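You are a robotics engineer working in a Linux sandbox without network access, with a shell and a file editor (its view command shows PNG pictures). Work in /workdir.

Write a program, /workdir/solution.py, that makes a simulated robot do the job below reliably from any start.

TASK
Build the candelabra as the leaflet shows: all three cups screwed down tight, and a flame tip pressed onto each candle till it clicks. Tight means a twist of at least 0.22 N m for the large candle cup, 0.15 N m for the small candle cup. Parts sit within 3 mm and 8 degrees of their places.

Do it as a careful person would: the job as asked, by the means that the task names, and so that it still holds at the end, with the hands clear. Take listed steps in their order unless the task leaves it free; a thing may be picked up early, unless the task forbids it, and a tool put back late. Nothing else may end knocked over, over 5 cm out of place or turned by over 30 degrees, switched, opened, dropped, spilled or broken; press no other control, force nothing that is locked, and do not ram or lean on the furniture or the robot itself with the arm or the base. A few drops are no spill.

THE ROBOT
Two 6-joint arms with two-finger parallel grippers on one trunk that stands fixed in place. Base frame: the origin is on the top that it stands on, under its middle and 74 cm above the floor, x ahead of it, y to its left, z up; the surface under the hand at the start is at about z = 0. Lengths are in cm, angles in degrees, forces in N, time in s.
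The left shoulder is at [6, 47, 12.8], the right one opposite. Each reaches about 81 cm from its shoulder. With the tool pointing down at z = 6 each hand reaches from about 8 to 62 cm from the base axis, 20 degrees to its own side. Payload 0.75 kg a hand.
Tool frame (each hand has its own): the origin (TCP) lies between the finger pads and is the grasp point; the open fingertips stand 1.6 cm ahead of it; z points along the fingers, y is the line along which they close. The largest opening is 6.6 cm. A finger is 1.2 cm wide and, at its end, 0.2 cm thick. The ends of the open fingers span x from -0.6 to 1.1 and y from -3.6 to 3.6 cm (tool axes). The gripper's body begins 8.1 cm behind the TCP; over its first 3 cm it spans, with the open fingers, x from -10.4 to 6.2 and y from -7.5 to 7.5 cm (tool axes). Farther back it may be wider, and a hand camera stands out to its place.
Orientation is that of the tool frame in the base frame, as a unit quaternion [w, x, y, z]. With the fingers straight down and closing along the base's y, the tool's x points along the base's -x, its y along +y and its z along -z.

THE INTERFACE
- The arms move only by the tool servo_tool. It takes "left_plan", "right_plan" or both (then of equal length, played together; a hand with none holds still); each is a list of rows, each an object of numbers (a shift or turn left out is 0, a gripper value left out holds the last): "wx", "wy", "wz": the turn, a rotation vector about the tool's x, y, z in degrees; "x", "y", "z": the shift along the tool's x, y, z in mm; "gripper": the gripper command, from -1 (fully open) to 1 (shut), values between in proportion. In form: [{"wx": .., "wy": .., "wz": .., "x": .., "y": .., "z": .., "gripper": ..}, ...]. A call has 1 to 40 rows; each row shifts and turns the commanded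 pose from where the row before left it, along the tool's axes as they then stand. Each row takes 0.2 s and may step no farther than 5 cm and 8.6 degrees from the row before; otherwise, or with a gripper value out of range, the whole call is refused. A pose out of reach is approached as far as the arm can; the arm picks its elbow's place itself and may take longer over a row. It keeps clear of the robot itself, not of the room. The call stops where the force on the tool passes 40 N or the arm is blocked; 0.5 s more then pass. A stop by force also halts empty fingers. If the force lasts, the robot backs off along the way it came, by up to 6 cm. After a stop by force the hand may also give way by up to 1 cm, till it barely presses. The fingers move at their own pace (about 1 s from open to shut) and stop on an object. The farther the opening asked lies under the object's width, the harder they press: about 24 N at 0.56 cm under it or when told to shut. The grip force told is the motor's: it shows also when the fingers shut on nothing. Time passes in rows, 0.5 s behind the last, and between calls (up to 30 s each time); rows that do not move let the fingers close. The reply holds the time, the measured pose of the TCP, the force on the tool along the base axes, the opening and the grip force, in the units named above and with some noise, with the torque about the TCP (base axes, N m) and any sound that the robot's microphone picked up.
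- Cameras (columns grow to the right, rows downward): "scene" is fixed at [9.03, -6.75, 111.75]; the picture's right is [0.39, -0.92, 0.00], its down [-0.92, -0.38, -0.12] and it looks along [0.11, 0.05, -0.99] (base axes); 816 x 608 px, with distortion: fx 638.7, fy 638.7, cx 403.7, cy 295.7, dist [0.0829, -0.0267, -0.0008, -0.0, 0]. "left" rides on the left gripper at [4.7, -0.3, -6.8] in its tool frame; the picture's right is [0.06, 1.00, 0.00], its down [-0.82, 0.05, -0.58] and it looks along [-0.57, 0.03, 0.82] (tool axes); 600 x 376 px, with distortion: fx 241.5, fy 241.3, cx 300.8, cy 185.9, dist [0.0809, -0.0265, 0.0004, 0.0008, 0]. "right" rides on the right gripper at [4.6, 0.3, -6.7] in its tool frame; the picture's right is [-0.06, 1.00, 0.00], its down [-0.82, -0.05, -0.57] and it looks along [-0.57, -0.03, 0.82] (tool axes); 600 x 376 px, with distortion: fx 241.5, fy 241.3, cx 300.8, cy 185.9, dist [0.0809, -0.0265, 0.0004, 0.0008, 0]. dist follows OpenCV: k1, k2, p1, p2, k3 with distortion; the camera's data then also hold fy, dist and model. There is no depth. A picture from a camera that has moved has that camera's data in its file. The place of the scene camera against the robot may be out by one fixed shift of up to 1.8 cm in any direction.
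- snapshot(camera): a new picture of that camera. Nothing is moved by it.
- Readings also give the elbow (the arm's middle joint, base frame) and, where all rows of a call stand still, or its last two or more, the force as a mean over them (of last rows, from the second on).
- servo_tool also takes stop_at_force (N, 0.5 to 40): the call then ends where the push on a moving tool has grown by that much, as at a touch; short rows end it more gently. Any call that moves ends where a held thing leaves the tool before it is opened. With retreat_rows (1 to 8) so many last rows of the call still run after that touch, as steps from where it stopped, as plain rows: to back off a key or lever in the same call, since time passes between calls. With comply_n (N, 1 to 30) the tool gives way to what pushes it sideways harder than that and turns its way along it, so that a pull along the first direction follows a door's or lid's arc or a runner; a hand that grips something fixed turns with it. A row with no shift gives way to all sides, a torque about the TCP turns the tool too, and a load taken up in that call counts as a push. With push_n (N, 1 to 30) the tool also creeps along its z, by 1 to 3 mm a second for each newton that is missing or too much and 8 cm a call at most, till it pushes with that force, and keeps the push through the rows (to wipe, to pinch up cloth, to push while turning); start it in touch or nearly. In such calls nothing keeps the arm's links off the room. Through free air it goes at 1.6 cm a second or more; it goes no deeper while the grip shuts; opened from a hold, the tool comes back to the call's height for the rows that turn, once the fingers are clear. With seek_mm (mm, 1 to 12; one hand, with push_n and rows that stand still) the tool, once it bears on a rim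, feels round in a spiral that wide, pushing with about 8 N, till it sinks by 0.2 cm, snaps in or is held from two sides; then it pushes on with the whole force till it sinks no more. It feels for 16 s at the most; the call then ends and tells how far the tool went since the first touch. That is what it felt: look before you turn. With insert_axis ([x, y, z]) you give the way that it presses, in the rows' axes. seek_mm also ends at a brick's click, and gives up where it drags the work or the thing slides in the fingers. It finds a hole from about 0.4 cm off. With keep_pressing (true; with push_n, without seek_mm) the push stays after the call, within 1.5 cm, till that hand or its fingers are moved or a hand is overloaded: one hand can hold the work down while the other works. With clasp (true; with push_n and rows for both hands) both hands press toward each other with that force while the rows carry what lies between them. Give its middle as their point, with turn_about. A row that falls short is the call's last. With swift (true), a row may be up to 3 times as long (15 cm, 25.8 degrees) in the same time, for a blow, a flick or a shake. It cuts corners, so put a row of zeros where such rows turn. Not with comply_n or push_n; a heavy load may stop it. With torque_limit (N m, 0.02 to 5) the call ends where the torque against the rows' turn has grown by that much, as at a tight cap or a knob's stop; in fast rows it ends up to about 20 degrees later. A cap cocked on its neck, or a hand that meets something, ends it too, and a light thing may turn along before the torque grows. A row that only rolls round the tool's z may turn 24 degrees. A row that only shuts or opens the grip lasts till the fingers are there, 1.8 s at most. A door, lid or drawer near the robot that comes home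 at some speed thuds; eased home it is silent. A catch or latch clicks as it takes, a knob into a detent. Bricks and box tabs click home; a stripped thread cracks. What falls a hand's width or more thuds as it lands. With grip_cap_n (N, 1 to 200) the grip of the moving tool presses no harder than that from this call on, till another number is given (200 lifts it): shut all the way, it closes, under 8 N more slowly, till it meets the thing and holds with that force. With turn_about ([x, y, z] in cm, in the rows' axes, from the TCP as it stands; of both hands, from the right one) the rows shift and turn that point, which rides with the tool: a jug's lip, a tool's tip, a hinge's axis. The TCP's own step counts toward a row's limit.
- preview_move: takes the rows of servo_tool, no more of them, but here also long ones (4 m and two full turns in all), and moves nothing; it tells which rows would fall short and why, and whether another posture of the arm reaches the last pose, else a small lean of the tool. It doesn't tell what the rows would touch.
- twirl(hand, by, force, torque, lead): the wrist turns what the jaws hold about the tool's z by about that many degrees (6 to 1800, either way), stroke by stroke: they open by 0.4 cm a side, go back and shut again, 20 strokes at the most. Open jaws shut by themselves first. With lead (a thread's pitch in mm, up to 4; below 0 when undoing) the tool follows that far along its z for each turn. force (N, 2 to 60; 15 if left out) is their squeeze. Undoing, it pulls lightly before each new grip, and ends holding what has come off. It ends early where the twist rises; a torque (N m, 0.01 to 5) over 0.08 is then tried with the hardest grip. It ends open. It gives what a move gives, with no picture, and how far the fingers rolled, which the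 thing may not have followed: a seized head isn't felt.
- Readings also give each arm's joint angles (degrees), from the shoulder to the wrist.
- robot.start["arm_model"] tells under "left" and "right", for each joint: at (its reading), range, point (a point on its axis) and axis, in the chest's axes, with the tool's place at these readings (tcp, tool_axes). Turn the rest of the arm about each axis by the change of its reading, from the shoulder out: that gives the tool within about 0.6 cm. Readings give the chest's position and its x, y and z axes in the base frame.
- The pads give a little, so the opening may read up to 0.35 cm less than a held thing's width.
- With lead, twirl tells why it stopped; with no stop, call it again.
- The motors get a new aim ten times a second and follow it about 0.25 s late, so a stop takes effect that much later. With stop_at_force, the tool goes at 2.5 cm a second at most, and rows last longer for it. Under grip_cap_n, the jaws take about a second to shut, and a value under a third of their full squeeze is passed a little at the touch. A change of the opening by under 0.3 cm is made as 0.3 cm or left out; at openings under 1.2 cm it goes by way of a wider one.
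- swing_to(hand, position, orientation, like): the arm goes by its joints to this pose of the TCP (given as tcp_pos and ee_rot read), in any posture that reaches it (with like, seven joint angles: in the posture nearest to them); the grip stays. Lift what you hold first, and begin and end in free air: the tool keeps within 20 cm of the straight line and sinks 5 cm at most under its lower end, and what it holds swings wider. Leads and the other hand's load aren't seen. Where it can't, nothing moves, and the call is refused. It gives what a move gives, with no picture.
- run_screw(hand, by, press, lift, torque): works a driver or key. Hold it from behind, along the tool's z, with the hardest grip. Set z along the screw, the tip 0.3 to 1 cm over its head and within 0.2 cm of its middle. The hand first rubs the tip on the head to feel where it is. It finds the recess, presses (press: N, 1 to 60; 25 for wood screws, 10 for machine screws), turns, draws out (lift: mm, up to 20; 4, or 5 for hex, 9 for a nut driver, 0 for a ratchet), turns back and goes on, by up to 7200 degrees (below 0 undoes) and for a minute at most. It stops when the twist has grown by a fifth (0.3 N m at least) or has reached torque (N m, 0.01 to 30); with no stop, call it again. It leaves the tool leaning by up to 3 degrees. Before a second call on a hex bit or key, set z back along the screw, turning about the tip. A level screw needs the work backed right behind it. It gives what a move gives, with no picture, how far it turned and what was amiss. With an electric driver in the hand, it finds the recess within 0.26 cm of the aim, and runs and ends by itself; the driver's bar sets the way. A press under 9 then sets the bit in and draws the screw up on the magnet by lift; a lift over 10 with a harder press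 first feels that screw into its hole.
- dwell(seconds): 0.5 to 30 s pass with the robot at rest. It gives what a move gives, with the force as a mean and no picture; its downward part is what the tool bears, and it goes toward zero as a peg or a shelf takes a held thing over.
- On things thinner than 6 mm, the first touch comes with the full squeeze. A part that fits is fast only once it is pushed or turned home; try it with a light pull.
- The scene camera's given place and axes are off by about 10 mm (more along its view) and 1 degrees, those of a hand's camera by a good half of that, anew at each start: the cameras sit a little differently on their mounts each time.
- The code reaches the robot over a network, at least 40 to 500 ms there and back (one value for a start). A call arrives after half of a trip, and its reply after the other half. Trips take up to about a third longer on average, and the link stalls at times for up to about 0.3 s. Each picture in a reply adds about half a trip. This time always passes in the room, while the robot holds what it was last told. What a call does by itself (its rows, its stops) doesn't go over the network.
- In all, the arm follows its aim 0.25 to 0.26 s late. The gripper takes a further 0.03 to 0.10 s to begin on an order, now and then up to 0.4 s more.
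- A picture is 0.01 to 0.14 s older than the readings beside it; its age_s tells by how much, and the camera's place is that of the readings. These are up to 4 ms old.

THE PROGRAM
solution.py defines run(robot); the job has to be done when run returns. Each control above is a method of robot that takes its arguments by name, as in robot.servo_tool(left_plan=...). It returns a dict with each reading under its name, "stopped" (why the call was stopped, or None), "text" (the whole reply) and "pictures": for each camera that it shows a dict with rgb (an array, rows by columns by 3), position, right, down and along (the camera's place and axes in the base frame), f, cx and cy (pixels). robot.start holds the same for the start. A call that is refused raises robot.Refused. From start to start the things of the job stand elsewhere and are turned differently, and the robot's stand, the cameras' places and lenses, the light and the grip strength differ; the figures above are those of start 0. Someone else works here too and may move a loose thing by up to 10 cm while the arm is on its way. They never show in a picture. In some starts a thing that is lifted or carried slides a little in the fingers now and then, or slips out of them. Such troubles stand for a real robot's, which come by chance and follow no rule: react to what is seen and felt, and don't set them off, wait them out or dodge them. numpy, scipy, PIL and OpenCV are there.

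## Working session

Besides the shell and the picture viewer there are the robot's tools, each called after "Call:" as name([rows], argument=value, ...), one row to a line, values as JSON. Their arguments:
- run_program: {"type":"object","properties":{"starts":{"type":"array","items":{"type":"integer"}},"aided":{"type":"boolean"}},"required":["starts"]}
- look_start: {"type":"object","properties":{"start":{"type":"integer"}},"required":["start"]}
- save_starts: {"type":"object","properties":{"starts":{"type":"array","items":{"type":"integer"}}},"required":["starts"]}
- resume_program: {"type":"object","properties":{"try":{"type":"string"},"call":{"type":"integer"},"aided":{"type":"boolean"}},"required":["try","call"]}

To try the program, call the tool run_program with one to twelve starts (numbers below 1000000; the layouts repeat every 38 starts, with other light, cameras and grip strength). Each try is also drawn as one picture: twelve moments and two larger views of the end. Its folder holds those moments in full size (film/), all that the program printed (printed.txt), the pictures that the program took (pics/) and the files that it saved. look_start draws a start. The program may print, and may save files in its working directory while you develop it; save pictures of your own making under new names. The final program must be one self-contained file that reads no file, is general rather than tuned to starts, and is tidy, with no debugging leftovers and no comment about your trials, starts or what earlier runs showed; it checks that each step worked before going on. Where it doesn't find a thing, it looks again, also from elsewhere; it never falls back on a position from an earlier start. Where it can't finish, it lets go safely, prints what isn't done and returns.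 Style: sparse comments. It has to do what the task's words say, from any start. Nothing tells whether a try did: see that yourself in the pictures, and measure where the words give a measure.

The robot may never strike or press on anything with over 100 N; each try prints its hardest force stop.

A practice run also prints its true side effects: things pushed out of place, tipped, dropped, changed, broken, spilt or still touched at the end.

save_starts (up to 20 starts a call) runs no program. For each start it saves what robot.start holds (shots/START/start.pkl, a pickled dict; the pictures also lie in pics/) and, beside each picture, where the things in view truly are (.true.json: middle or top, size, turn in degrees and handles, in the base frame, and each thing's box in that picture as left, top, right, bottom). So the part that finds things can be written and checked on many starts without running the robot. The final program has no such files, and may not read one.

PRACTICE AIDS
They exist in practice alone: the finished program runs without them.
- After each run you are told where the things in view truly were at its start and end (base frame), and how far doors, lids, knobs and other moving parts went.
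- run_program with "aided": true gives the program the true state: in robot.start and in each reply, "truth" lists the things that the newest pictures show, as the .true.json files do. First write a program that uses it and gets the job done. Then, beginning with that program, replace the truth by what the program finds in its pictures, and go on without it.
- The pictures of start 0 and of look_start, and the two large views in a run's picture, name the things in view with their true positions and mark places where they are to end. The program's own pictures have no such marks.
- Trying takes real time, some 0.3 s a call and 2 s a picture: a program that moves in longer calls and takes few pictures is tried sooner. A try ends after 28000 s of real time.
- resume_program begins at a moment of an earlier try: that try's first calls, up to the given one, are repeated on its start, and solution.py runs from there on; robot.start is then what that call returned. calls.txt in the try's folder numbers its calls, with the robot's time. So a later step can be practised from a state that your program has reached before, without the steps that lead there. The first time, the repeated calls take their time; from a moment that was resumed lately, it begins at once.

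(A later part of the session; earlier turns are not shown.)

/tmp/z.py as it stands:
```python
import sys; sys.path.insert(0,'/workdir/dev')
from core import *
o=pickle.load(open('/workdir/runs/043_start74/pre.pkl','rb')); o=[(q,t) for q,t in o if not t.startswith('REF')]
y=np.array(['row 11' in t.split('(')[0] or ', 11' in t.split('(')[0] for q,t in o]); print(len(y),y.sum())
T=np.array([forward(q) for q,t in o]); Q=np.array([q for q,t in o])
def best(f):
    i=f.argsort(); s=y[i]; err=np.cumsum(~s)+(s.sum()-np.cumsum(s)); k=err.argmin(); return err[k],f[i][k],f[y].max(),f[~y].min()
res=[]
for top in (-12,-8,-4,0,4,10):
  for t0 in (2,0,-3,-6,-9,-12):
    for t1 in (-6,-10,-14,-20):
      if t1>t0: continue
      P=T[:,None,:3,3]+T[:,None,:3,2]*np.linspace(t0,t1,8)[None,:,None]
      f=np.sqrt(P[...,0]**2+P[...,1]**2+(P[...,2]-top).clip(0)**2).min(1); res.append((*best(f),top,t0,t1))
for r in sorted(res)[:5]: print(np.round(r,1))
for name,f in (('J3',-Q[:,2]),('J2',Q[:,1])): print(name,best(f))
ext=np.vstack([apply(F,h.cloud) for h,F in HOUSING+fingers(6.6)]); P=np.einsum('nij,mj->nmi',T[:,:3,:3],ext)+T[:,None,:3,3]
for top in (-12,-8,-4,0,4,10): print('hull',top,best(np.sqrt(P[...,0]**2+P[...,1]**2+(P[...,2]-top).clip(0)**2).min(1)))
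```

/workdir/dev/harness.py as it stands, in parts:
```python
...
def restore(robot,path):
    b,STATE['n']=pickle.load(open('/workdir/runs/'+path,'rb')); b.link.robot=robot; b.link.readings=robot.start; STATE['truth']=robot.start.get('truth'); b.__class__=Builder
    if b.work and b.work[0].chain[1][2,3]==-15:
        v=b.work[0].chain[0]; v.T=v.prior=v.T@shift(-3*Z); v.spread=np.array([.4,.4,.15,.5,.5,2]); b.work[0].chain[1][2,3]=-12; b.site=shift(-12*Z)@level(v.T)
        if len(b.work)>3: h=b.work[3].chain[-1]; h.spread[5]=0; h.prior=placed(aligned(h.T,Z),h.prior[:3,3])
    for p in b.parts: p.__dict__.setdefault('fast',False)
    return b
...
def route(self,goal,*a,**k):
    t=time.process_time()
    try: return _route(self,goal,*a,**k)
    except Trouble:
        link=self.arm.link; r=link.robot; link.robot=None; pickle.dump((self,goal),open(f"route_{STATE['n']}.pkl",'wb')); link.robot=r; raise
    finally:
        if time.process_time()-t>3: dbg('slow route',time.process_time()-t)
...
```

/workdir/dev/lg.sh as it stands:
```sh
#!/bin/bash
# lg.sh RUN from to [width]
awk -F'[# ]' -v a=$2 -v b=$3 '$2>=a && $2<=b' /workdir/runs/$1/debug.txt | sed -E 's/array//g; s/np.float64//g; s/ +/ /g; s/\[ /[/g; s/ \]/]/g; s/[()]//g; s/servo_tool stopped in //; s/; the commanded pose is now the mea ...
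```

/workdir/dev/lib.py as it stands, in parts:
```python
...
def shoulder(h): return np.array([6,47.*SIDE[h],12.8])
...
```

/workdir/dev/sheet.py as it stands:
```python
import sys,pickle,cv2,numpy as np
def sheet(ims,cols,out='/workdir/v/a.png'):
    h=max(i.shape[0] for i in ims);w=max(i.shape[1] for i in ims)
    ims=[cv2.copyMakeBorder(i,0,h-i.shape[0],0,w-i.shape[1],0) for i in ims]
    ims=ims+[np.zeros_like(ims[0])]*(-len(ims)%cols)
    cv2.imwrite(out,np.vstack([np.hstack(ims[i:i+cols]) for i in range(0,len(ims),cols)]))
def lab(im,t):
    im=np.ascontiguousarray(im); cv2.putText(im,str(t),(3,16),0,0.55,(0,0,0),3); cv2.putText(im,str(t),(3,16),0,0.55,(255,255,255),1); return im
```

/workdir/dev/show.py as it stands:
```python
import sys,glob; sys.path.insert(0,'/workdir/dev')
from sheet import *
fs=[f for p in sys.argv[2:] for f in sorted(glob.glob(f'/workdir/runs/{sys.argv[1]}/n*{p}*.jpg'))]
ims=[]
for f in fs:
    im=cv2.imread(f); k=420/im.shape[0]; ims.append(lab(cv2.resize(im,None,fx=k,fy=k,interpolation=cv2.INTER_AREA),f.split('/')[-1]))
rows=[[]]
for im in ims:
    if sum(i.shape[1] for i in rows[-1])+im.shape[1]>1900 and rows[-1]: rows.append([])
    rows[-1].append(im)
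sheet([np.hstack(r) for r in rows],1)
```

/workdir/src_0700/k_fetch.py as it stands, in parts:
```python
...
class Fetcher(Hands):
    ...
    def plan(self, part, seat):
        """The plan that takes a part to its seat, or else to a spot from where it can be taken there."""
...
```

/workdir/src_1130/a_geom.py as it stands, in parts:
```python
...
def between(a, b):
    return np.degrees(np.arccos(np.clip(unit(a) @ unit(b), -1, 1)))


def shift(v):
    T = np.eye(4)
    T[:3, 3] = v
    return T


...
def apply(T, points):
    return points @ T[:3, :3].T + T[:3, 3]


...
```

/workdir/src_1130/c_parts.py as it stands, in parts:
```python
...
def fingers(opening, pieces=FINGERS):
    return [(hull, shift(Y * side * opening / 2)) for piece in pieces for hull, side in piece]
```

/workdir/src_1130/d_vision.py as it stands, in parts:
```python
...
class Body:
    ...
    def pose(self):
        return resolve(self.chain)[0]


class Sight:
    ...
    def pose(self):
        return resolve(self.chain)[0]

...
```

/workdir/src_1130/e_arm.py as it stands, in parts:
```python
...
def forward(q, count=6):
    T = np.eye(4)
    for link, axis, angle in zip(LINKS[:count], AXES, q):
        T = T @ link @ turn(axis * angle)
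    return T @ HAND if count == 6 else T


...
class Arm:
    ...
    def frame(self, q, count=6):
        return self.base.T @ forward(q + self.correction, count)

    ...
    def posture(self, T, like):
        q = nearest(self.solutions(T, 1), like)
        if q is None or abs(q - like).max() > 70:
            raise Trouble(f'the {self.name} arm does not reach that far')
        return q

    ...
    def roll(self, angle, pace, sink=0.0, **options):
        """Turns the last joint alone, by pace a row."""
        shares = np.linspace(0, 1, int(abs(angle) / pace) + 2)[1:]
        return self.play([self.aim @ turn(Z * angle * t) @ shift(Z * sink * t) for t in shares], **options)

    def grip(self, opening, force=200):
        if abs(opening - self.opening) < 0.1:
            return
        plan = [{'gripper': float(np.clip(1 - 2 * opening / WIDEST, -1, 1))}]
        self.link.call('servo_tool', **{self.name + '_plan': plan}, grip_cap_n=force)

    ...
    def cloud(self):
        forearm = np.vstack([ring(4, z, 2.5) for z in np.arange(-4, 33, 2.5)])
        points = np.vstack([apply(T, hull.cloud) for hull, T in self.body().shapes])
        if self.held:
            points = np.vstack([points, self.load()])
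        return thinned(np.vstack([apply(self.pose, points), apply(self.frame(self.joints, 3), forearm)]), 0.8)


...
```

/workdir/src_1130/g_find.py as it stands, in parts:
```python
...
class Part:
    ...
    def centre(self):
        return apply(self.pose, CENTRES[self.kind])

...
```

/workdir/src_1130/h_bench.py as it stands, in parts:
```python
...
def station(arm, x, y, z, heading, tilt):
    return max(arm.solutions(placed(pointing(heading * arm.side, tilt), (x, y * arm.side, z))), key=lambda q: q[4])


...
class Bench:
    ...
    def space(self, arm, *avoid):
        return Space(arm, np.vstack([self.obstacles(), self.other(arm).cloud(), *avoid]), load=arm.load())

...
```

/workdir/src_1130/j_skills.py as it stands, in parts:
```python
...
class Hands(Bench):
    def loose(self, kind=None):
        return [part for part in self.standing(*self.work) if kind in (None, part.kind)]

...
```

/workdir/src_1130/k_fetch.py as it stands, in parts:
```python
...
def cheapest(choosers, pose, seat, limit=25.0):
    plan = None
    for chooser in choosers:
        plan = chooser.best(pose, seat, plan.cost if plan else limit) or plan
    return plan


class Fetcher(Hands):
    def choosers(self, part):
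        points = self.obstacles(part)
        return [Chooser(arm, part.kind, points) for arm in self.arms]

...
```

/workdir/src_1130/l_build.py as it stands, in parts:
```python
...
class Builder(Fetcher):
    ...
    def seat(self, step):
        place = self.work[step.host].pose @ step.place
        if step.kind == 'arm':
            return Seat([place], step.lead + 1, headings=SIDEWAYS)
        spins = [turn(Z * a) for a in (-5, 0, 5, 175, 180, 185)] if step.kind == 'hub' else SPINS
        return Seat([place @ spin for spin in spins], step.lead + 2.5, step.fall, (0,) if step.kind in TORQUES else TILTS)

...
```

```bash
cd /workdir; cat >> /tmp/z.py <<'E'
print()
def dist(shapes,top):
    ext=np.vstack([apply(F,h.cloud) for h,F in shapes]); P=np.einsum('nij,mj->nmi',T[:,:3,:3],ext)+T[:,None,:3,3]
    return np.sqrt(P[...,0]**2+P[...,1]**2+(P[...,2]-top).clip(0)**2).min(1)
for top in (-12,-10,-8,-6):
    f=dist(HOUSING,top); g=dist(fingers(4),top); print(top,np.round(best(f),1),np.round(best(g),1))
    for thr in (12,13,14): 
        rest=y&(f>thr); print('   housing>',thr,'fail left',rest.sum(),'lost',(~y&(f<=thr)).sum(),np.sort(g[rest]).round(1)[-6:], 'ok fingers min',np.sort(g[~y&(f>thr)])[:4])
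E
python3 /tmp/z.py | tail -16
```

```text
-12 [68.  14.7 19.5 11.5] [31.  14.4 20.6 13. ]
   housing> 12 fail left 108 lost 5 [14.4 14.5 14.9 19.3 20.5 20.6] ok fingers min [13.03 13.17 13.18 13.21]
   housing> 13 fail left 70 lost 13 [13.9 14.  14.1 14.3 14.4 14.9] ok fingers min [13.03 13.17 13.18 13.21]
   housing> 14 fail left 49 lost 28 [13.9 14.  14.1 14.3 14.4 14.9] ok fingers min [13.03 13.17 13.18 13.21]
-10 [60.  12.8 18.2  9.9] [30.  13.3 20.  12.4]
   housing> 12 fail left 54 lost 17 [13.3 13.3 13.4 13.5 14.1 14.3] ok fingers min [12.37 12.39 12.5  12.51]
   housing> 13 fail left 35 lost 28 [12.9 13.  13.3 13.4 13.5 14.1] ok fingers min [12.37 12.39 12.64 12.66]
   housing> 14 fail left 18 lost 53 [12.3 12.6 12.6 12.9 13.5 14.1] ok fingers min [12.64 12.66 12.71 12.76]
-8 [56.  11.3 17.1  8.4] [27.  12.5 19.6 11.1]
   housing> 12 fail left 32 lost 30 [12.3 12.3 12.4 12.5 12.6 13.2] ok fingers min [11.48 12.38 12.42 12.54]
   housing> 13 fail left 14 lost 51 [10.4 11.  11.2 12.  12.2 12.4] ok fingers min [12.38 12.42 12.56 12.57]
   housing> 14 fail left 11 lost 74 [10.4 11.  11.2 12.  12.2 12.4] ok fingers min [12.38 12.56 12.57 12.6 ]
-6 [49.  11.7 16.1  7.2] [25.  12.2 19.4 10.1]
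   housing> 12 fail left 13 lost 47 [10.8 10.9 11.1 11.5 12.2 12.2] ok fingers min [11.97 12.36 12.39 12.5 ]
   housing> 13 fail left 8 lost 75 [ 9.5 10.  10.9 11.1 12.2 12.2] ok fingers min [11.97 12.36 12.56 12.6 ]
   housing> 14 fail left 7 lost 107 [ 9.5 10.  10.9 11.1 12.2 12.2] ok fingers min [12.36 12.56 12.6  13.07]
```

```bash
cd /workdir; dev/lg.sh 042_start43 49 160 230 | grep -v review; dev/lg.sh 042_start43 640 720 200| grep -vE " c |review"; ls runs/042_start43/film
```

```text
#49 SURVEY missing [] ['foot', [43.03, -9.46, 9.85], 'arm', [22.49, 7.33, 0.73], 'arm', [42.68, 33.02, 0.7]]
#50 CHECKPOINT survey cpu 47.1 t 123.2 10:28 MB 259
#50 site [22. -8. 0.] [43.03 -9.46 0.] ['small cup']
#50 PLAN small cup [17.01 -9.35 1.7] right aside cost 1.41 tilt 15.0 fall 0.0 [12. 0. 0.] [73. 26. 93. 2. 76. -3.] [78. 39. 70. 11. 84. 30.]
#52 resight small cup 0.82 [17.02 -9.42 1.7] tilt 0.01 [[17.0, -9.2, 1.7], 67.0, 0]
#56 resight small cup 0.82 [17.04 -9.36 1.7] tilt 0.03 [[17.0, -9.2, 1.7], 67.0, 0]
#62 reached -0.28 [0.16, 0.15, 0.24], [0.32, -0.24, -0.17]
#69 hold small cup [0.43 0.83 0.79] open 2.62 [-0.12 0. -0.3 -0.08 0.23 -0.02]
#71 hold small cup [0.8 0.78 0.74] open 2.62 [-0.01 0. 0. -0.06 0.01 -0.02]
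#85 resight small cup 0.79 [11.95 0.01 1.7] tilt 0.01 [[11.9, 0.2, 1.7], 36.0, 0]
#85 PLAN foot [43.03 -9.46 9.85] right True cost 0.45 tilt 25.0 fall 0.0 [22. -8. 0.] [45. 17. 81. 2. 58. -1.] [69. -3. 107. -3. 52. 10.]
#89 resight foot 0.87 [43.03 -9.48 9.85] tilt 0.1 [[42.9, -9.4, 9.9], 63.0, 0]
#93 resight foot 0.89 [43.02 -9.49 9.85] tilt 0.09 [[42.9, -9.4, 9.9], 63.0, 0]
#99 reached -0.16 [-0.05, 0.14, 0.2], [0.47, -0.13, 0.19]
#106 hold foot [0.63 0.82 0.78] open 0.74 [-0.09 -0. -0.15 -0.04 -2.48 0.02]
#107 STOP row 6 right hand: the force on the tool passed its limit at 40 N the readings are from after the stop
#107 TROUBLE the arm met something on its way | travel < <genexpr> < <genexpr> < go < set_down < prepare < attempt
#107 PLAN foot [43.01 -9.5 9.85] right aside cost 0.2 tilt 22.52 fall 0.0 [42. -10. 0.] [59. 11. 87. 1. 64. 5.] [45. 16. 81. 2. 60. -1.]
#110 hold foot [0.59 0.85 0.8] open 0.74 [0.17 0. -0.07 0.14 -3.07 -0.05]
#124 resight foot 0.74 [42.07 -10.14 9.85] tilt 0.09 [[41.9, -10.1, 9.9], 55.0, 0]
#132 FOUND ['candle', [27.24, -13.99, 3.36], 0.0] missing []
#132 site [20. -8. 0.] [42.03 -10.17 0.] []
#132 PLAN foot [42.03 -10.17 9.85] right True cost 0.45 tilt 25.0 fall 0.0 [20. -8. 0.] [45. 14. 84. 2. 57. -1.] [72. -4. 108. -4. 52. 14.]
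#134 resight foot 0.87 [42.11 -10.17 9.85] tilt 0.11 [[41.9, -10.1, 9.9], 55.0, 0]
#138 resight foot 0.86 [42.05 -10.17 9.85] tilt 0.08 [[41.9, -10.1, 9.9], 55.0, 0]
#144 reached 0.02 [-0.02, -0.17, -0.08], [-0.35, 0.25, -0.25]
#151 hold foot [0.64 0.84 0.79] open 0.74 [0.01 -0. 0.05 -0.04 -2.47 0.02]
#153 hold foot [0.93 0.91 0.86] open 0.74 [-0.03 -0.01 0.03 -0.05 0.09 0.02]
#641 hold arm [0.67 0.68 0.67] open 1.65 [0. -0. -0.09 0.62 0.45 0.49]
#641 gauge f83 b69 lc49 uc84 h86 lp66 v51 foot [-0.04 0.19 0. -0.22 -0.12 0.04] held [0.72, 0.76] [0.04 0. -0.07 -0.05 -0.02 -0.03] doubt [0.2 0.41 0.27]
#647 hold arm [0.65 0.6 0.57] open 1.65 [-0.13 -0.01 0.19 0.26 -0.21 0.2]
#647 gauge f80 b47 lc47 uc77 h88 lp63 v59 foot [0.06 -0.01 0. -0.21 -0.28 -0.07] held [0.66, 0.83] [0.15 -0. -0.23 -0.04 0.6 0.06] doubt [0.21 0.41 0.2]
#647 peg [0.09 0.03 0.96 -0.47 -0.41 -0.28]
#658 hold arm [0.64 0.61 0.57] open 1.65 [-0.08 -0.02 0.14 -0.1 -0.36 -0.02]
#658 gauge f74 b59 lc38 uc72 h86 lp61 v52 foot [0.02 0.03 0.05 -0.23 -0.2 -0.21] held [0.68, 0.65] [0.07 0.01 -0.12 -0.35 0.19 -0.16] doubt [0.2 0.41 0.22]
#658 peg [-0.18 0.23 -0.06 -0.28 0.72 -1.94]
#658 entered 0.06 [[24.5, -6.2, 15.9], 18.0, 2] [[19.8, -7.8, 9.9], 68.0, 0]
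#663 hold arm [0.7 0.65 0.55] open 1.65 [-0.05 0. 0.09 -0.12 -0.22 -0.09]
#663 gauge f74 b64 lc49 uc79 h75 lp62 v53 foot [-0.01 -0.02 0.05 -0.13 -0.12 -0.19] held [0.63, 0.77] [0.05 0. -0.08 -0.03 0.08 -0.11] doubt [0.2 0.43 0.23]
#663 peg [0.02 0.07 -0.67 0.43 0.47 -0.37]
#663 entered 0.67 [[24.7, -6.3, 15.2], 19.0, 2] [[19.8, -7.8, 9.9], 68.0, 0]
#665 stuck 1.26 [-0.6, -2.4, 6.9]
#666 down 0.88
#668 stuck 0.58 [-0.9, -0.7, 8.8]
#669 down 0.25
#671 down 0.17
#679 gauge f70 b43 lc50 uc71 h80 lp48 v31 a64 foot [-0.06 -0.11 0.04 0.52 -0.85 0.03]
#679 CONFIRM arm 0.64 [-0.03 0.01 0.27 -0.66 2.02 0.21] [24.84 -6.23 13.71] [[24.7, -6.2, 13.7], 18.0, 1] [[19.8, -7.8, 9.9], 68.0, 0]
#679 TROUBLE the arm sits 0.3 cm too high | confirm < fit < attempt
#686 gauge f83 b58 lc72 uc78 h78 lp76 v60 a75 foot [-0.04 -0.02 0.02 -0.3 -0.23 0.05]
#686 FOUND [] missing ['small cup']
#699 gauge f77 b60 lc81 uc81 h59 lp76 v76 a75 foot [0.03 -0.04 0.09 -0.07 -0.05 -0.2]
#699 FOUND ['small cup', [11.86, 0.11, 1.7], 0.0] missing []
#702 gauge f73 b17 lc0 uc73 h80 lp78 v41 a72 foot [-0.12 -0.07 0.02 -0.26 -0.24 0.33]
#706 gauge f76 b0 lc0 uc70 h77 lp84 v43 a75 foot [0.04 -0.01 0.02 -0.02 -0.38 0.05]
#712 reached -0.15 [0.15, -0.04, 0.06], [-0.24, -0.34, 0.08]
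00_0s.png
01_54s.png
02_131s.png
03_252s.png
04_398s.png
05_611s.png
06_839s.png
07_1040s.png
08_1282s.png
09_1768s.png
10_2185s.png
11_2656s.png
```

```bash
cd /workdir; dev/lg.sh 042_start61 600 790 200| grep -vE " c |review|gauge"; python3 dev/show.py 042_start61 0775_found
```

```text
#611 CONFIRM large cup 0.81 [-0.01 0.03 0.02 -0.35 -0.15 0.] [20.03 -11.81 20.38] [[19.8, -11.7, 20.3], 45.0, 0] [[19.8, -11.7, 9.9], 6.0, 0]
#612 CHECKPOINT 6 cpu 84.21 t 834.0 10:39 MB 259
#612 PLAN arm [53.65 22.44 0.72] left True cost 2.98 tilt 65.0 fall 0.0 [21.71 -11.41 10.25] [-15. 50. 54. -25. 89. -39.] [-59. 25. 92. -86. 31. 98.]
#617 resight arm 0.76 [53.49 22.52 0.69] tilt 89.64 [[53.3, 22.2, 0.7], 116.0, 90]
#621 resight arm 0.71 [53.5 22.56 0.67] tilt 89.49 [[53.3, 22.2, 0.7], 116.0, 90]
#627 reached 0.25 [-0.09, -0.05, -0.23], [-0.18, 0.13, 0.]
#634 hold arm [0.77 0.75 0.71] open 1.63 [-0.02 0.01 0.17 0.01 -0.05 -0.03]
#635 STOP row 9 left hand: the held thing left the tool
#635 SOUND heard thud
#635 TROUBLE the arm met something on its way | travel < <genexpr> < <genexpr> < go < plug < bring < fit < attempt
#642 FOUND [] missing ['arm']
#655 FOUND [] missing ['arm', 'candle']
#671 FOUND ['candle', [43.1 , -4.35, 3.36], 0.0] missing ['arm']
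#679 FOUND [] missing ['arm']
#689 FOUND [] missing ['arm']
#705 FOUND [] missing ['arm']
#705 PLAN arm [42.93 4.12 1.53] left False cost 2.76 tilt 35.0 fall 0.0 [15.4 0.01 0.24] [-52. 45. 60. 9. 79. -159.] [-71. 30. 88. 2. 53. -63.]
#707 resight arm 0.81 [42.86 4.35 1.5] tilt 28.82 [[42.6, 4.0, 1.5], 113.0, 29]
#711 resight arm 0.87 [42.85 4.39 1.51] tilt 29.06 [[42.6, 4.0, 1.5], 113.0, 29]
#717 reached -0.37 [0. , -0.3 , 0.33], [-0.26, -0.36, -0.18]
#724 hold arm [0.71 0.69 0.7] open 1.66 [0.29 0. -0.58 0.58 1.64 -0.28]
#727 hold arm [0.75 0.73 0.69] open 1.66 [0. 0. -0.01 -0.04 0.43 0.05]
#741 resight arm 0.27 [20.62 0.11 1.27] tilt 52.85 [[19.7, 0.9, 0.7], -40.0, 90]
#741 TROUBLE the arm is not where it was | resight < set_down < fetch < bring < fit < attempt
#748 FOUND ['arm', [20.08, 0.94, 0.88], 91.3164640187281] missing ['arm']
#759 FOUND [] missing ['arm']
#775 FOUND ['arm', [70.99, 13.18, 0.74], 93.6565448546634] missing []
#775 PLAN arm [20.01 0.97 0.82] left False cost 3.03 tilt 80.0 fall 0.0 [17.32 0.57 0.87] [-67. 29. 89. -9. 52. 63.] [-85. 20. 105. 11. 55. -96.]
#777 resight arm 0.72 [19.85 0.91 0.8] tilt 90.51 [[19.7, 0.9, 0.7], -40.0, 90]
#781 resight arm 0.7 [19.83 0.93 0.76] tilt 90.32 [[19.7, 0.9, 0.7], -40.0, 90]
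#787 reached -0.05 [0.02, 0.02, 0.05], [-0.16, -0.16, 0.13]
```

View /workdir/runs/042_start61/film.png

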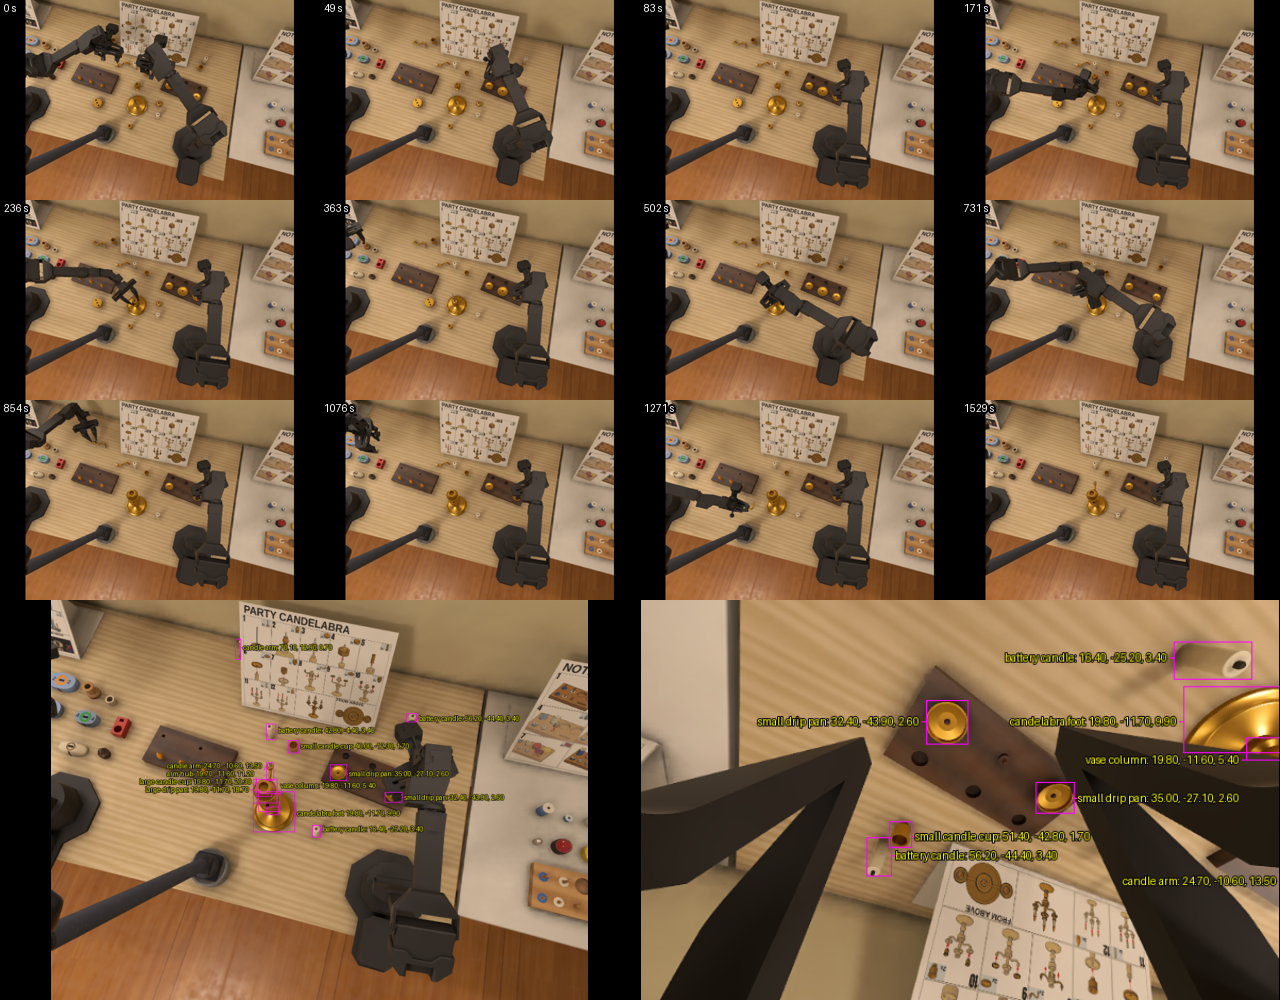

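```bash
cd /workdir; cat > dev/off.py <<'E'
import sys,os; sys.path.insert(0,'/workdir/dev'); os.chdir('/tmp')
from harness import *
import harness
class R:
    start={}
    class Refused(Exception): pass
    def preview_move(**k): return {'text':'every row is in reach','stopped':None}
def load(path):
    b=restore(R,path); b.link.readings=pickle.load(open('/workdir/runs/'+path,'rb'))[0].link.readings; return b
def setq(arm,q):
    T=arm.shoulder@forward(q); r=arm.link.readings; m=-arm.side
    r[arm.name+'_joint angles']=list(np.insert(np.array(q)*[m,1,1,m,1,m],2,0)); r[arm.name+'_tcp_pos']=list(T[:3,3]); r[arm.name+'_ee_rot']=list(np.roll(Rotation.from_matrix(T[:3,:3]).as_quat(),1)); arm.aim=T
def desc(p): return p and f"{p.arm.name} c{p.cost:.1f} tilt{between(-p.grip[:3,2],Z):.0f} to {p.pose[:3,3].round(1)} pick {p.pick} put {p.put}"
def topview(b,paths=()):
    k=7; im=np.full((90*k,140*k,3),30,np.uint8)
    def px(p): return int((70-p[1])*k),int((80-p[0])*k)
    for p in b.fixed: cv2.circle(im,px(p),2,(int(min(255,70+p[2]*12)),)*3,-1)
    for q in b.parts:
        for p in q.cloud(): cv2.circle(im,px(p),1,(0,160,255),-1)
    for P in paths:
        for p in P: cv2.circle(im,px(p),2,(0,255,0),-1)
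    cv2.imwrite('/workdir/v/a.png',im)
E
cat > /tmp/z.py <<'E'
import sys; sys.path.insert(0,'/workdir/dev')
from off import *
b=load('042_start61/ck_6.pkl'); arm=b.arms[0]; part=max(b.loose('arm'),key=lambda p:p.centre[0]); seat=b.seat(STEPS[6]); plan=cheapest(b.choosers(part),part.pose,seat); print(desc(plan))
setq(b.arms[1],station(b.arms[1],*REST)); setq(arm,arm.posture(shift(4*Z)@part.pose@plan.grip,plan.pick)); arm.held,arm.hold=part,inv(plan.grip); b.link.readings['left_gripper_width']=1.65
goal=arm.posture(plan.pose@shift((3.5,0,3.55))@plan.grip,plan.put); path=b.space(arm).route(goal); q=arm.joints; P=[]
for s in path:
    print('leg',s)
    for t in np.linspace(0,1,6): T=arm.frame(q+(s-q)*t); P.append(T[:3,3]); print('  ',T[:3,3],T[:3,2],(T@arm.hold)[:3,3])
    q=s
topview(b,[P])
E
python3 /tmp/z.py
```

```text
left c3.0 tilt65 to [ 21.7 -11.4  10.2] pick [-14.64  50.34  54.08 -24.53  88.59 -38.66] put [-58.77  24.52  92.27 -86.43  31.11  98.14]
leg [-54.7   24.09  85.53 -75.17  36.13  86.59]
   [54.19 26.16  5.94] [-0.3  -0.33 -0.9 ] [52.21 17.9   4.43]
   [51.49 16.1   8.15] [-0.23 -0.5  -0.84] [46.53  9.04  8.13]
   [47.39  7.26 11.02] [-0.19 -0.65 -0.74] [40.38  2.22 10.9 ]
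   [42.36  0.09 14.14] [-0.15 -0.77 -0.62] [34.54 -3.22 12.63]
   [36.9  -5.18 17.06] [-0.11 -0.85 -0.51] [29.39 -7.58 13.54]
   [31.38 -8.52 19.33] [-0.06 -0.9  -0.42] [ 25.12 -10.73  13.82]
```

View /workdir/v/a.png

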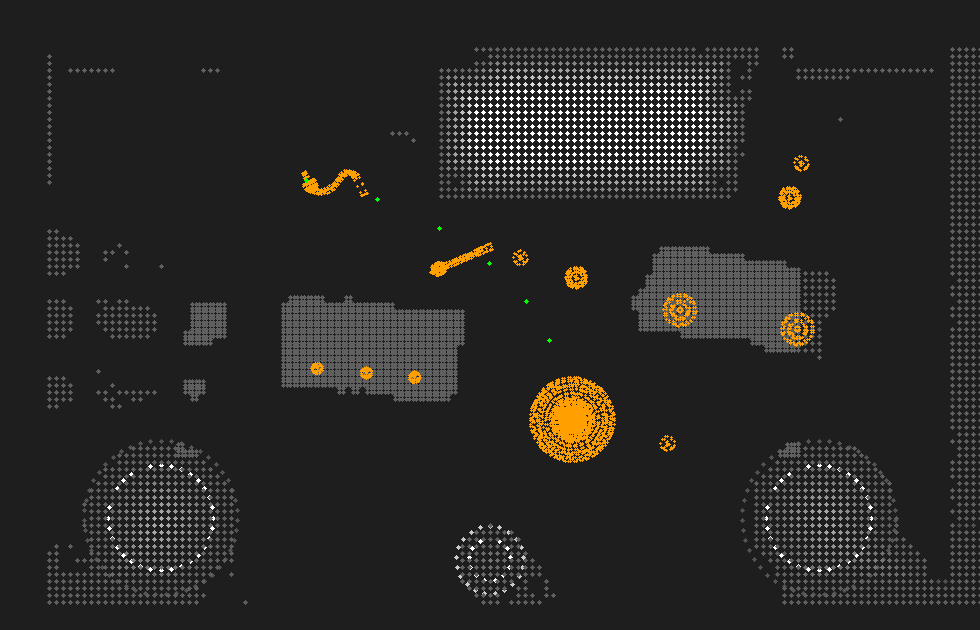

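```bash
cd /workdir; wc -l src/*.py dev/*.py; cat src/a_geom.py src/e_arm.py
```

```text
    96 src/a_geom.py
   127 src/b_shapes.py
    66 src/c_parts.py
   217 src/d_vision.py
   304 src/e_arm.py
   109 src/f_plan.py
   267 src/g_find.py
   159 src/h_bench.py
   115 src/i_grasp.py
   170 src/j_skills.py
   154 src/k_fetch.py
   357 src/l_build.py
    44 dev/core.py
     8 dev/ed.py
    52 dev/fing.py
    88 dev/harness.py
    50 dev/kin.py
    83 dev/lib.py
    12 dev/models.py
    22 dev/off.py
    52 dev/prof.py
    13 dev/replay.py
     8 dev/sheet.py
    11 dev/show.py
    17 dev/t1.py
    28 dev/t10.py
    24 dev/t11.py
     9 dev/t12.py
    14 dev/t13.py
    14 dev/t14.py
    36 dev/t15.py
    13 dev/t16.py
    17 dev/t17.py
    34 dev/t18.py
    26 dev/t19.py
    34 dev/t2.py
     9 dev/t20.py
    37 dev/t21.py
     6 dev/t22.py
    12 dev/t23.py
     8 dev/t24.py
    15 dev/t25.py
    15 dev/t26.py
    20 dev/t27.py
    20 dev/t3.py
    11 dev/t4.py
    16 dev/t5.py
    16 dev/t6.py
     9 dev/t7.py
    34 dev/t8.py
    21 dev/t9.py
    88 dev/vis.py
     6 dev/whole.py
  3193 total
"""Builds the candelabra. Lengths are in cm, angles in degrees, poses are 4x4 matrices."""
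import collections
import contextlib
import copy
import functools
import itertools
import math

import cv2
import numpy as np
from numpy.linalg import norm
from scipy import ndimage, optimize
from scipy.spatial import ConvexHull, cKDTree
from scipy.spatial.transform import Rotation

X, Y, Z = np.eye(3)


def first(row):
    return row[0]


def unit(v):
    return v / np.maximum(norm(v, axis=-1, keepdims=True), 1e-12)


def wrap(angle):
    return (angle + 180) % 360 - 180


def bearing(v):
    return np.degrees(np.arctan2(v[1], v[0]))


def between(a, b):
    return np.degrees(np.arccos(np.clip(unit(a) @ unit(b), -1, 1)))


def shift(v):
    T = np.eye(4)
    T[:3, 3] = v
    return T


def turn(v):
    T = np.eye(4)
    T[:3, :3] = cv2.Rodrigues(np.radians(v, dtype=float))[0]
    return T


def motion(v):
    return shift(v[:3]) @ turn(v[3:])


def twist(T):
    return np.r_[T[:3, 3], Rotation.from_matrix(T[:3, :3]).as_rotvec(degrees=True)]


def inv(T):
    out = np.eye(4)
    out[:3, :3] = T[:3, :3].T
    out[:3, 3] = -T[:3, 3] @ T[:3, :3]
    return out


def apply(T, points):
    return points @ T[:3, :3].T + T[:3, 3]


def placed(T, position):
    out = T.copy()
    out[:3, 3] = position
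    return out


def aligned(T, axis):
    """T turned about its origin by the least angle that lays its z along axis."""
    return placed(turn(unit(np.cross(T[:3, 2], axis)) * between(T[:3, 2], axis)) @ T, T[:3, 3])


def blend(A, B, t):
    return A @ motion(twist(inv(A) @ B) * t)


def pointing(heading, tilt=0, roll=0):
    """Tool orientation: fingers down, then tilted toward the heading, then rolled."""
    return turn(Z * heading) @ turn(Y * (180 - tilt)) @ turn(Z * roll)


def corners(*spans):
    return np.array(list(itertools.product(*spans)), float)


def along(a, b, step):
    n = max(1, int(np.ceil(norm(b - a) / step)))
    return a + (b - a) * ((np.arange(n) + 0.5) / n)[:, None]
# ---------------------------------------------------------------- the arms

AXES = (Z, Y, Y, Z, Y, Z)
LINKS = [shift(v) for v in (0, 0, (6, 0, 30), (0, 0, 30), 0, 0)]
HAND = shift((0, 0, 20))
LIMITS = np.array([[-175, -104, 2, -175, -105, -175], [175, 70, 178, 175, 126, 175]])
FRICTION = np.array([0.35, 0.8, 0.6, 0.4, 0.3, 0.6])
SWAYS = 1.8 * unit(corners(*[range(-2, 3)] * 3))


class Trouble(Exception):
    """A step did not work out."""


def forward(q, count=6):
    T = np.eye(4)
    for link, axis, angle in zip(LINKS[:count], AXES, q):
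        T = T @ link @ turn(axis * angle)
    return T @ HAND if count == 6 else T


def backward(T):
    """Joint angles, with the wrist bent either way, for a tool pose seen from the shoulder."""
    (x, y, z), upper = (T[:3, 3] - 20 * T[:3, 2]).tolist(), math.hypot(6, 30)
    bend = (x * x + y * y + z * z - upper ** 2 - 900) / (60 * upper)
    if abs(bend) > 1:
        return []
    bend, lean, swing = math.acos(bend), math.atan2(6, 30), math.atan2(y, x)
    rise = math.atan2(math.hypot(x, y), z) - math.atan2(30 * math.sin(bend), upper + 30 * math.cos(bend))
    c, s, u, v = math.cos(swing), math.sin(swing), math.cos(rise + bend), math.sin(rise + bend)
    M = (np.array([[c * u, s * u, -v], [-s, c, 0], [c * v, s * v, u]]) @ T[:3, :3]).tolist()
    wrist = math.atan2(M[1][2], M[0][2]), math.atan2(math.hypot(M[0][2], M[1][2]), M[2][2]), math.atan2(M[2][1], -M[2][0])
    *q, a, b, c = map(math.degrees, (swing, rise - lean, bend + lean, *wrist))
    return [np.array([*q, a, b, c]), np.array([*q, wrap(a + 180), -b, wrap(c + 180)])]


def nearest(options, q):
    return min(options, key=lambda other: abs(other - q).sum(), default=None)


def sag(q):
    """How far the motors' aim has to lead the joints against the arm's weight."""
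    return np.array([0, -0.025 * np.hypot(*forward(q, 4)[:2, 3]), -0.55, 0, 0, 0])


class Link:
    """The line to the robot, with its latest readings."""

    def __init__(self, robot):
        self.robot, self.readings, self.clicks = robot, robot.start, 0

    def call(self, name, **arguments):
        try:
            reply = getattr(self.robot, name)(**arguments)
        except self.robot.Refused as refusal:
            raise Trouble(f'{name} was refused: {refusal}') from refusal
        if 'left_tcp_pos' in reply:
            self.readings = reply
        self.clicks += any(sound in str(reply.get('heard')) for sound in ('click', 'snap'))
        return reply


class Arm:
    """One arm. 'Read' poses are the robot's own; all others are corrected by the calibration."""

    def __init__(self, link, name, side):
        self.link, self.name, self.side = link, name, side
        self.shoulder = shift((6, 47 * side, 12.8))
        self.base = Var(self.shoulder, (0.5, 0.3, 0.1), 0.5)
        self.offsets = [Var(np.eye(4), 0, 2 * axis) for axis in AXES]
        self.mount = Var(inv(self.read) @ told_pose(link.readings['pictures'][name]), 0.6, 0.3)
        self.correction = np.zeros(6)
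        self.held = self.hold = self.table = self.last_sight = None
        self.way_out = []
        self.forget_aim()

    @property
    def read(self):
        w, x, y, z = self.link.readings[self.name + '_ee_rot']
        T = shift(self.link.readings[self.name + '_tcp_pos'])
        T[:3, :3] = Rotation.from_quat([x, y, z, w]).as_matrix()
        return T

    @property
    def joints(self):
        mirror = -self.side
        return np.delete(self.link.readings[self.name + '_joint angles'], 2) * [mirror, 1, 1, mirror, 1, mirror]

    @property
    def opening(self):
        return self.link.readings[self.name + '_gripper_width']

    @property
    def torque(self):
        return self.link.readings[self.name + '_wrist_torque'][2]

    @property
    def pose(self):
        return resolve(self.chain())[0]

    def chain(self):
        q, links = self.joints, [self.base]
        for link, axis, angle, offset in zip(LINKS, AXES, q, self.offsets):
            links += [link @ turn(axis * angle), offset]
        return links + [HAND @ inv(self.shoulder @ forward(q)) @ self.read]

    def calibration(self):
        return [self.base, self.mount, *self.offsets]

    def adopt_calibration(self):
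        self.correction = np.array([twist(offset.T)[3:] @ axis for offset, axis in zip(self.offsets, AXES)])

    def frame(self, q, count=6):
        return self.base.T @ forward(q + self.correction, count)

    def solutions(self, T, margin=4):
        options = [q - self.correction for q in backward(inv(self.base.T) @ T)]
        return [q for q in options if q[2] > 20 and np.minimum(q - LIMITS[0], LIMITS[1] - q).min() > margin]

    def posture(self, T, like):
        q = nearest(self.solutions(T, 1), like)
        if q is None or abs(q - like).max() > 70:
            raise Trouble(f'the {self.name} arm does not reach that far')
        return q

    def forget_aim(self):
        self.aim = self.shoulder @ forward(self.joints + sag(self.joints))

    def play(self, aims, **options):
        """Sends the motors' aim through these read poses. False if the robot stopped short."""
        for k in range(0, len(aims), 40):
            chunk = aims[k:k + 40]
            steps = [twist(inv(A) @ B) * [10, 10, 10, 1, 1, 1] for A, B in zip([self.aim] + chunk, chunk)]
            plan = [dict(zip(('x', 'y', 'z', 'wx', 'wy', 'wz'), map(float, step))) for step in steps]
            if self.link.call('servo_tool', **{self.name + '_plan': plan}, **options)['stopped']:
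                self.forget_aim()
                return False
            self.aim = chunk[-1]
        return True

    def travel(self, goal):
        """Moves the joints straight to goal. False if they came to rest elsewhere."""
        q, lead = self.joints + sag(self.joints), goal + sag(goal)
        if q[4] * goal[4] < 0:
            self.swing(lead)
            return abs(self.joints - goal).max() < 8
        tracked = nearest(backward(inv(self.shoulder) @ self.aim), q)
        if tracked is not None and abs(tracked - q).max() < 5:
            q = q + np.clip(tracked - q, -FRICTION, FRICTION)
        self.aim = self.shoulder @ forward(q)
        dense = [forward(q + (lead - q) * t) for t in np.linspace(0, 1, 9)]
        pace = max(max(norm(d[:3]) / 4, norm(d[3:]) / 7.5) for d in (twist(inv(A) @ B) for A, B in zip(dense, dense[1:])))
        count = int(max(8 * pace, abs(lead - q).max() / 10)) + 1
        shares = np.r_[0.35, np.arange(1, count), count - 0.35, count, count] / count
        if not self.play([self.shoulder @ forward(q + (lead - q) * t) for t in shares]):
            raise Trouble('the arm met something on its way')
        note('travel', self, goal)
        return abs(self.joints - goal).max() < 8

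    def swing(self, q):
        T = self.shoulder @ forward(q)
        like = np.insert(q * [-self.side, 1, 1, -self.side, 1, -self.side], 2, 0)
        orientation = np.roll(Rotation.from_matrix(T[:3, :3]).as_quat(), 1)
        self.link.call('swing_to', hand=self.name, position=T[:3, 3].tolist(), orientation=orientation.tolist(), like=like.tolist())
        self.aim = T
        note('travel', self, q, 1)

    def push(self, shift_by, turn_by=np.zeros(3), pace=2.0, **options):
        """Shifts and turns the aim by so much, in base axes."""
        q = self.joints
        back = (self.shoulder @ forward(q) @ inv(self.frame(q)))[:3, :3]
        goal = placed(turn(back @ turn_by) @ self.aim, self.aim[:3, 3] + back @ shift_by)
        count = int(max(norm(shift_by) / pace, norm(turn_by) / 7)) + 1
        return self.play([blend(self.aim, goal, (k + 1) / count) for k in range(count)], **options)

    def error(self, goal, point=np.zeros(3)):
        """The shift that a point in tool axes still has to make, and the tool's turn, in base axes."""
        now = self.pose
        return apply(goal, point) - apply(now, point), twist(goal @ inv(now))[3:]

    def slide(self, goal, within=0.3, pace=2.0):
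        """Goes straight to a pose nearby."""
        for _ in range(4):
            gap, angle = self.error(goal)
            if norm(gap) > 12 or norm(angle) > 30:
                raise Trouble('the hand is not where it should be')
            if norm(gap) < within and norm(angle) < 1:
                return
            if not self.push(gap, angle, pace):
                raise Trouble('the hand met something')

    def sway(self, goal, way, point):
        """A turn per cm of approach that keeps every joint moving, so that none sticks and lags."""
        centre = shift(apply(goal, point))
        moves = [np.eye(4), shift(-way)] + [centre @ turn(axis) @ inv(centre) for axis in (X, Y, Z)]
        postures = [nearest(self.solutions(M @ goal, -20), self.joints) for M in moves]
        if any(q is None for q in postures):
            return np.zeros(3)
        rates = np.array(postures[1:]) - postures[0]
        return SWAYS[abs(rates[0] + SWAYS @ rates[1:])[:, :5].min(1).argmax()]

    def creep(self, goal, way, distances, point=np.zeros(3), free=0.0, give=0.3, sway=np.zeros(3), leak=0.0):
        """Closes in on goal along a way, in steps that keep a point of the tool on its line.

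        Nearer than free, it stops where the tool falls behind by give. Returns the distance left.
        """
        due = self.error(goal, point)[0] @ way
        for count, distance in enumerate(distances):
            gap, angle = self.error(goal, point)
            left, gain = gap @ way, 0.8 if count < 3 else 0.55
            if due <= free and left - due > give:
                return left
            ahead = due - distance + (left - due) * (gain if due > free else leak)
            angle = 0.5 * gain * (angle + sway * due) + sway * (distance - due)
            swing = np.cross(np.radians(angle), self.pose[:3, :3] @ point)
            if not self.push(gain * (gap - left * way) + ahead * way - swing, angle, 0.5):
                raise Trouble('the hand met something')
            note('creep', self, goal, point, way, distance)
            due = distance
        return self.error(goal, point)[0] @ way

    def feel(self, goal, point):
        """Shoves a point of the tool, which bears on a rim, about goal until it sinks in."""
        start = self.error(goal, point)[0][2]
        for _ in range(8):
            gap, angle = self.error(goal, point)
            note('creep', self, goal, point, -Z, 9)
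            if gap[2] > start + 0.2:
                return
            swing = np.cross(np.radians(0.2 * angle), self.pose[:3, :3] @ point)
            self.push(0.15 * unit(gap * [1, 1, 0]) - swing, 0.2 * angle, 0.05)

    def rock(self, point, lean):
        """Rocks the tool once round, about a point in its axes."""
        pivot = shift(apply(self.aim, point))
        self.play([pivot @ turn(v) @ inv(pivot) @ self.aim for v in [*ring(lean, 0, 0.8 * lean), lean * X, 0 * X]])

    def press(self, way, force, rows=2, **options):
        """Lets the robot push along a way with this force."""
        axis = (way @ self.pose[:3, :3]).tolist()
        reply = self.link.call('servo_tool', **{self.name + '_plan': [{}] * rows}, push_n=force, insert_axis=axis, **options)
        self.forget_aim()
        return reply

    def roll(self, angle, pace, sink=0.0, **options):
        """Turns the last joint alone, by pace a row."""
        shares = np.linspace(0, 1, int(abs(angle) / pace) + 2)[1:]
        return self.play([self.aim @ turn(Z * angle * t) @ shift(Z * sink * t) for t in shares], **options)

    def grip(self, opening, force=200):
        if abs(opening - self.opening) < 0.1:
            return
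        plan = [{'gripper': float(np.clip(1 - 2 * opening / WIDEST, -1, 1))}]
        self.link.call('servo_tool', **{self.name + '_plan': plan}, grip_cap_n=force)

    def look(self):
        """A new picture, and the chain to the hand as it stood then."""
        picture = self.link.call('snapshot', camera=self.name)['pictures'][self.name]
        hand = self.chain() + [Var(np.eye(4), 0.08, 0.15)]
        sight = Sight(picture, hand + [self.mount], [Body(fingers(self.opening), hand, 0.06)])
        sight.arm, sight.hand, self.last_sight = self, hand, sight
        return sight

    def imagine(self, T, blockers=()):
        """The camera's view if the tool stood at T."""
        view = copy.copy(self.last_sight)
        view.chain = [T, self.mount]
        view.bodies = [Body(fingers(self.opening), [T], 0.2), *blockers]
        if self.held:
            view.bodies.append(Body(SHAPES[self.held.kind], [T, self.hold], 0.2))
        return view

    def body(self):
        return Body(fingers(self.opening) + HOUSING, self.chain(), 0.15)

    def bodies(self):
        forearm = Body(turned(Hull(corners(*FOREARM[0]))), [self.frame(self.joints, 3)], 0.15)
        return [self.body(), forearm] + ([Body(SHAPES[self.held.kind], [self.pose, self.hold], 0)] if self.held else [])

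    def holds(self, part):
        return abs(self.opening - GRIPS[part.kind].width) < 0.5

    def hold_links(self, swing):
        grip = shift(GRIPS[self.held.kind].point)
        point = shift((self.hold @ grip)[:3, 3])
        spin = {'hub': 3 * Z, 'arm': (0, swing / 2, 3)}.get(self.held.kind, 0)
        return [Var(point, 0.3, (1, swing, 1)), Var(inv(point) @ self.hold @ grip, 0, spin), inv(grip)]

    def load(self):
        return apply(self.hold, CLOUDS[self.held.kind]) if self.held else None

    def cloud(self):
        forearm = np.vstack([ring(4, z, 2.5) for z in np.arange(-4, 33, 2.5)])
        points = np.vstack([apply(T, hull.cloud) for hull, T in self.body().shapes])
        if self.held:
            points = np.vstack([points, self.load()])
        return thinned(np.vstack([apply(self.pose, points), apply(self.frame(self.joints, 3), forearm)]), 0.8)


def told_pose(picture):
    u, _, v = np.linalg.svd(np.column_stack([picture['right'], picture['down'], picture['along']]))
    T = shift(picture['position'])
    T[:3, :3] = u @ v
    return T
```

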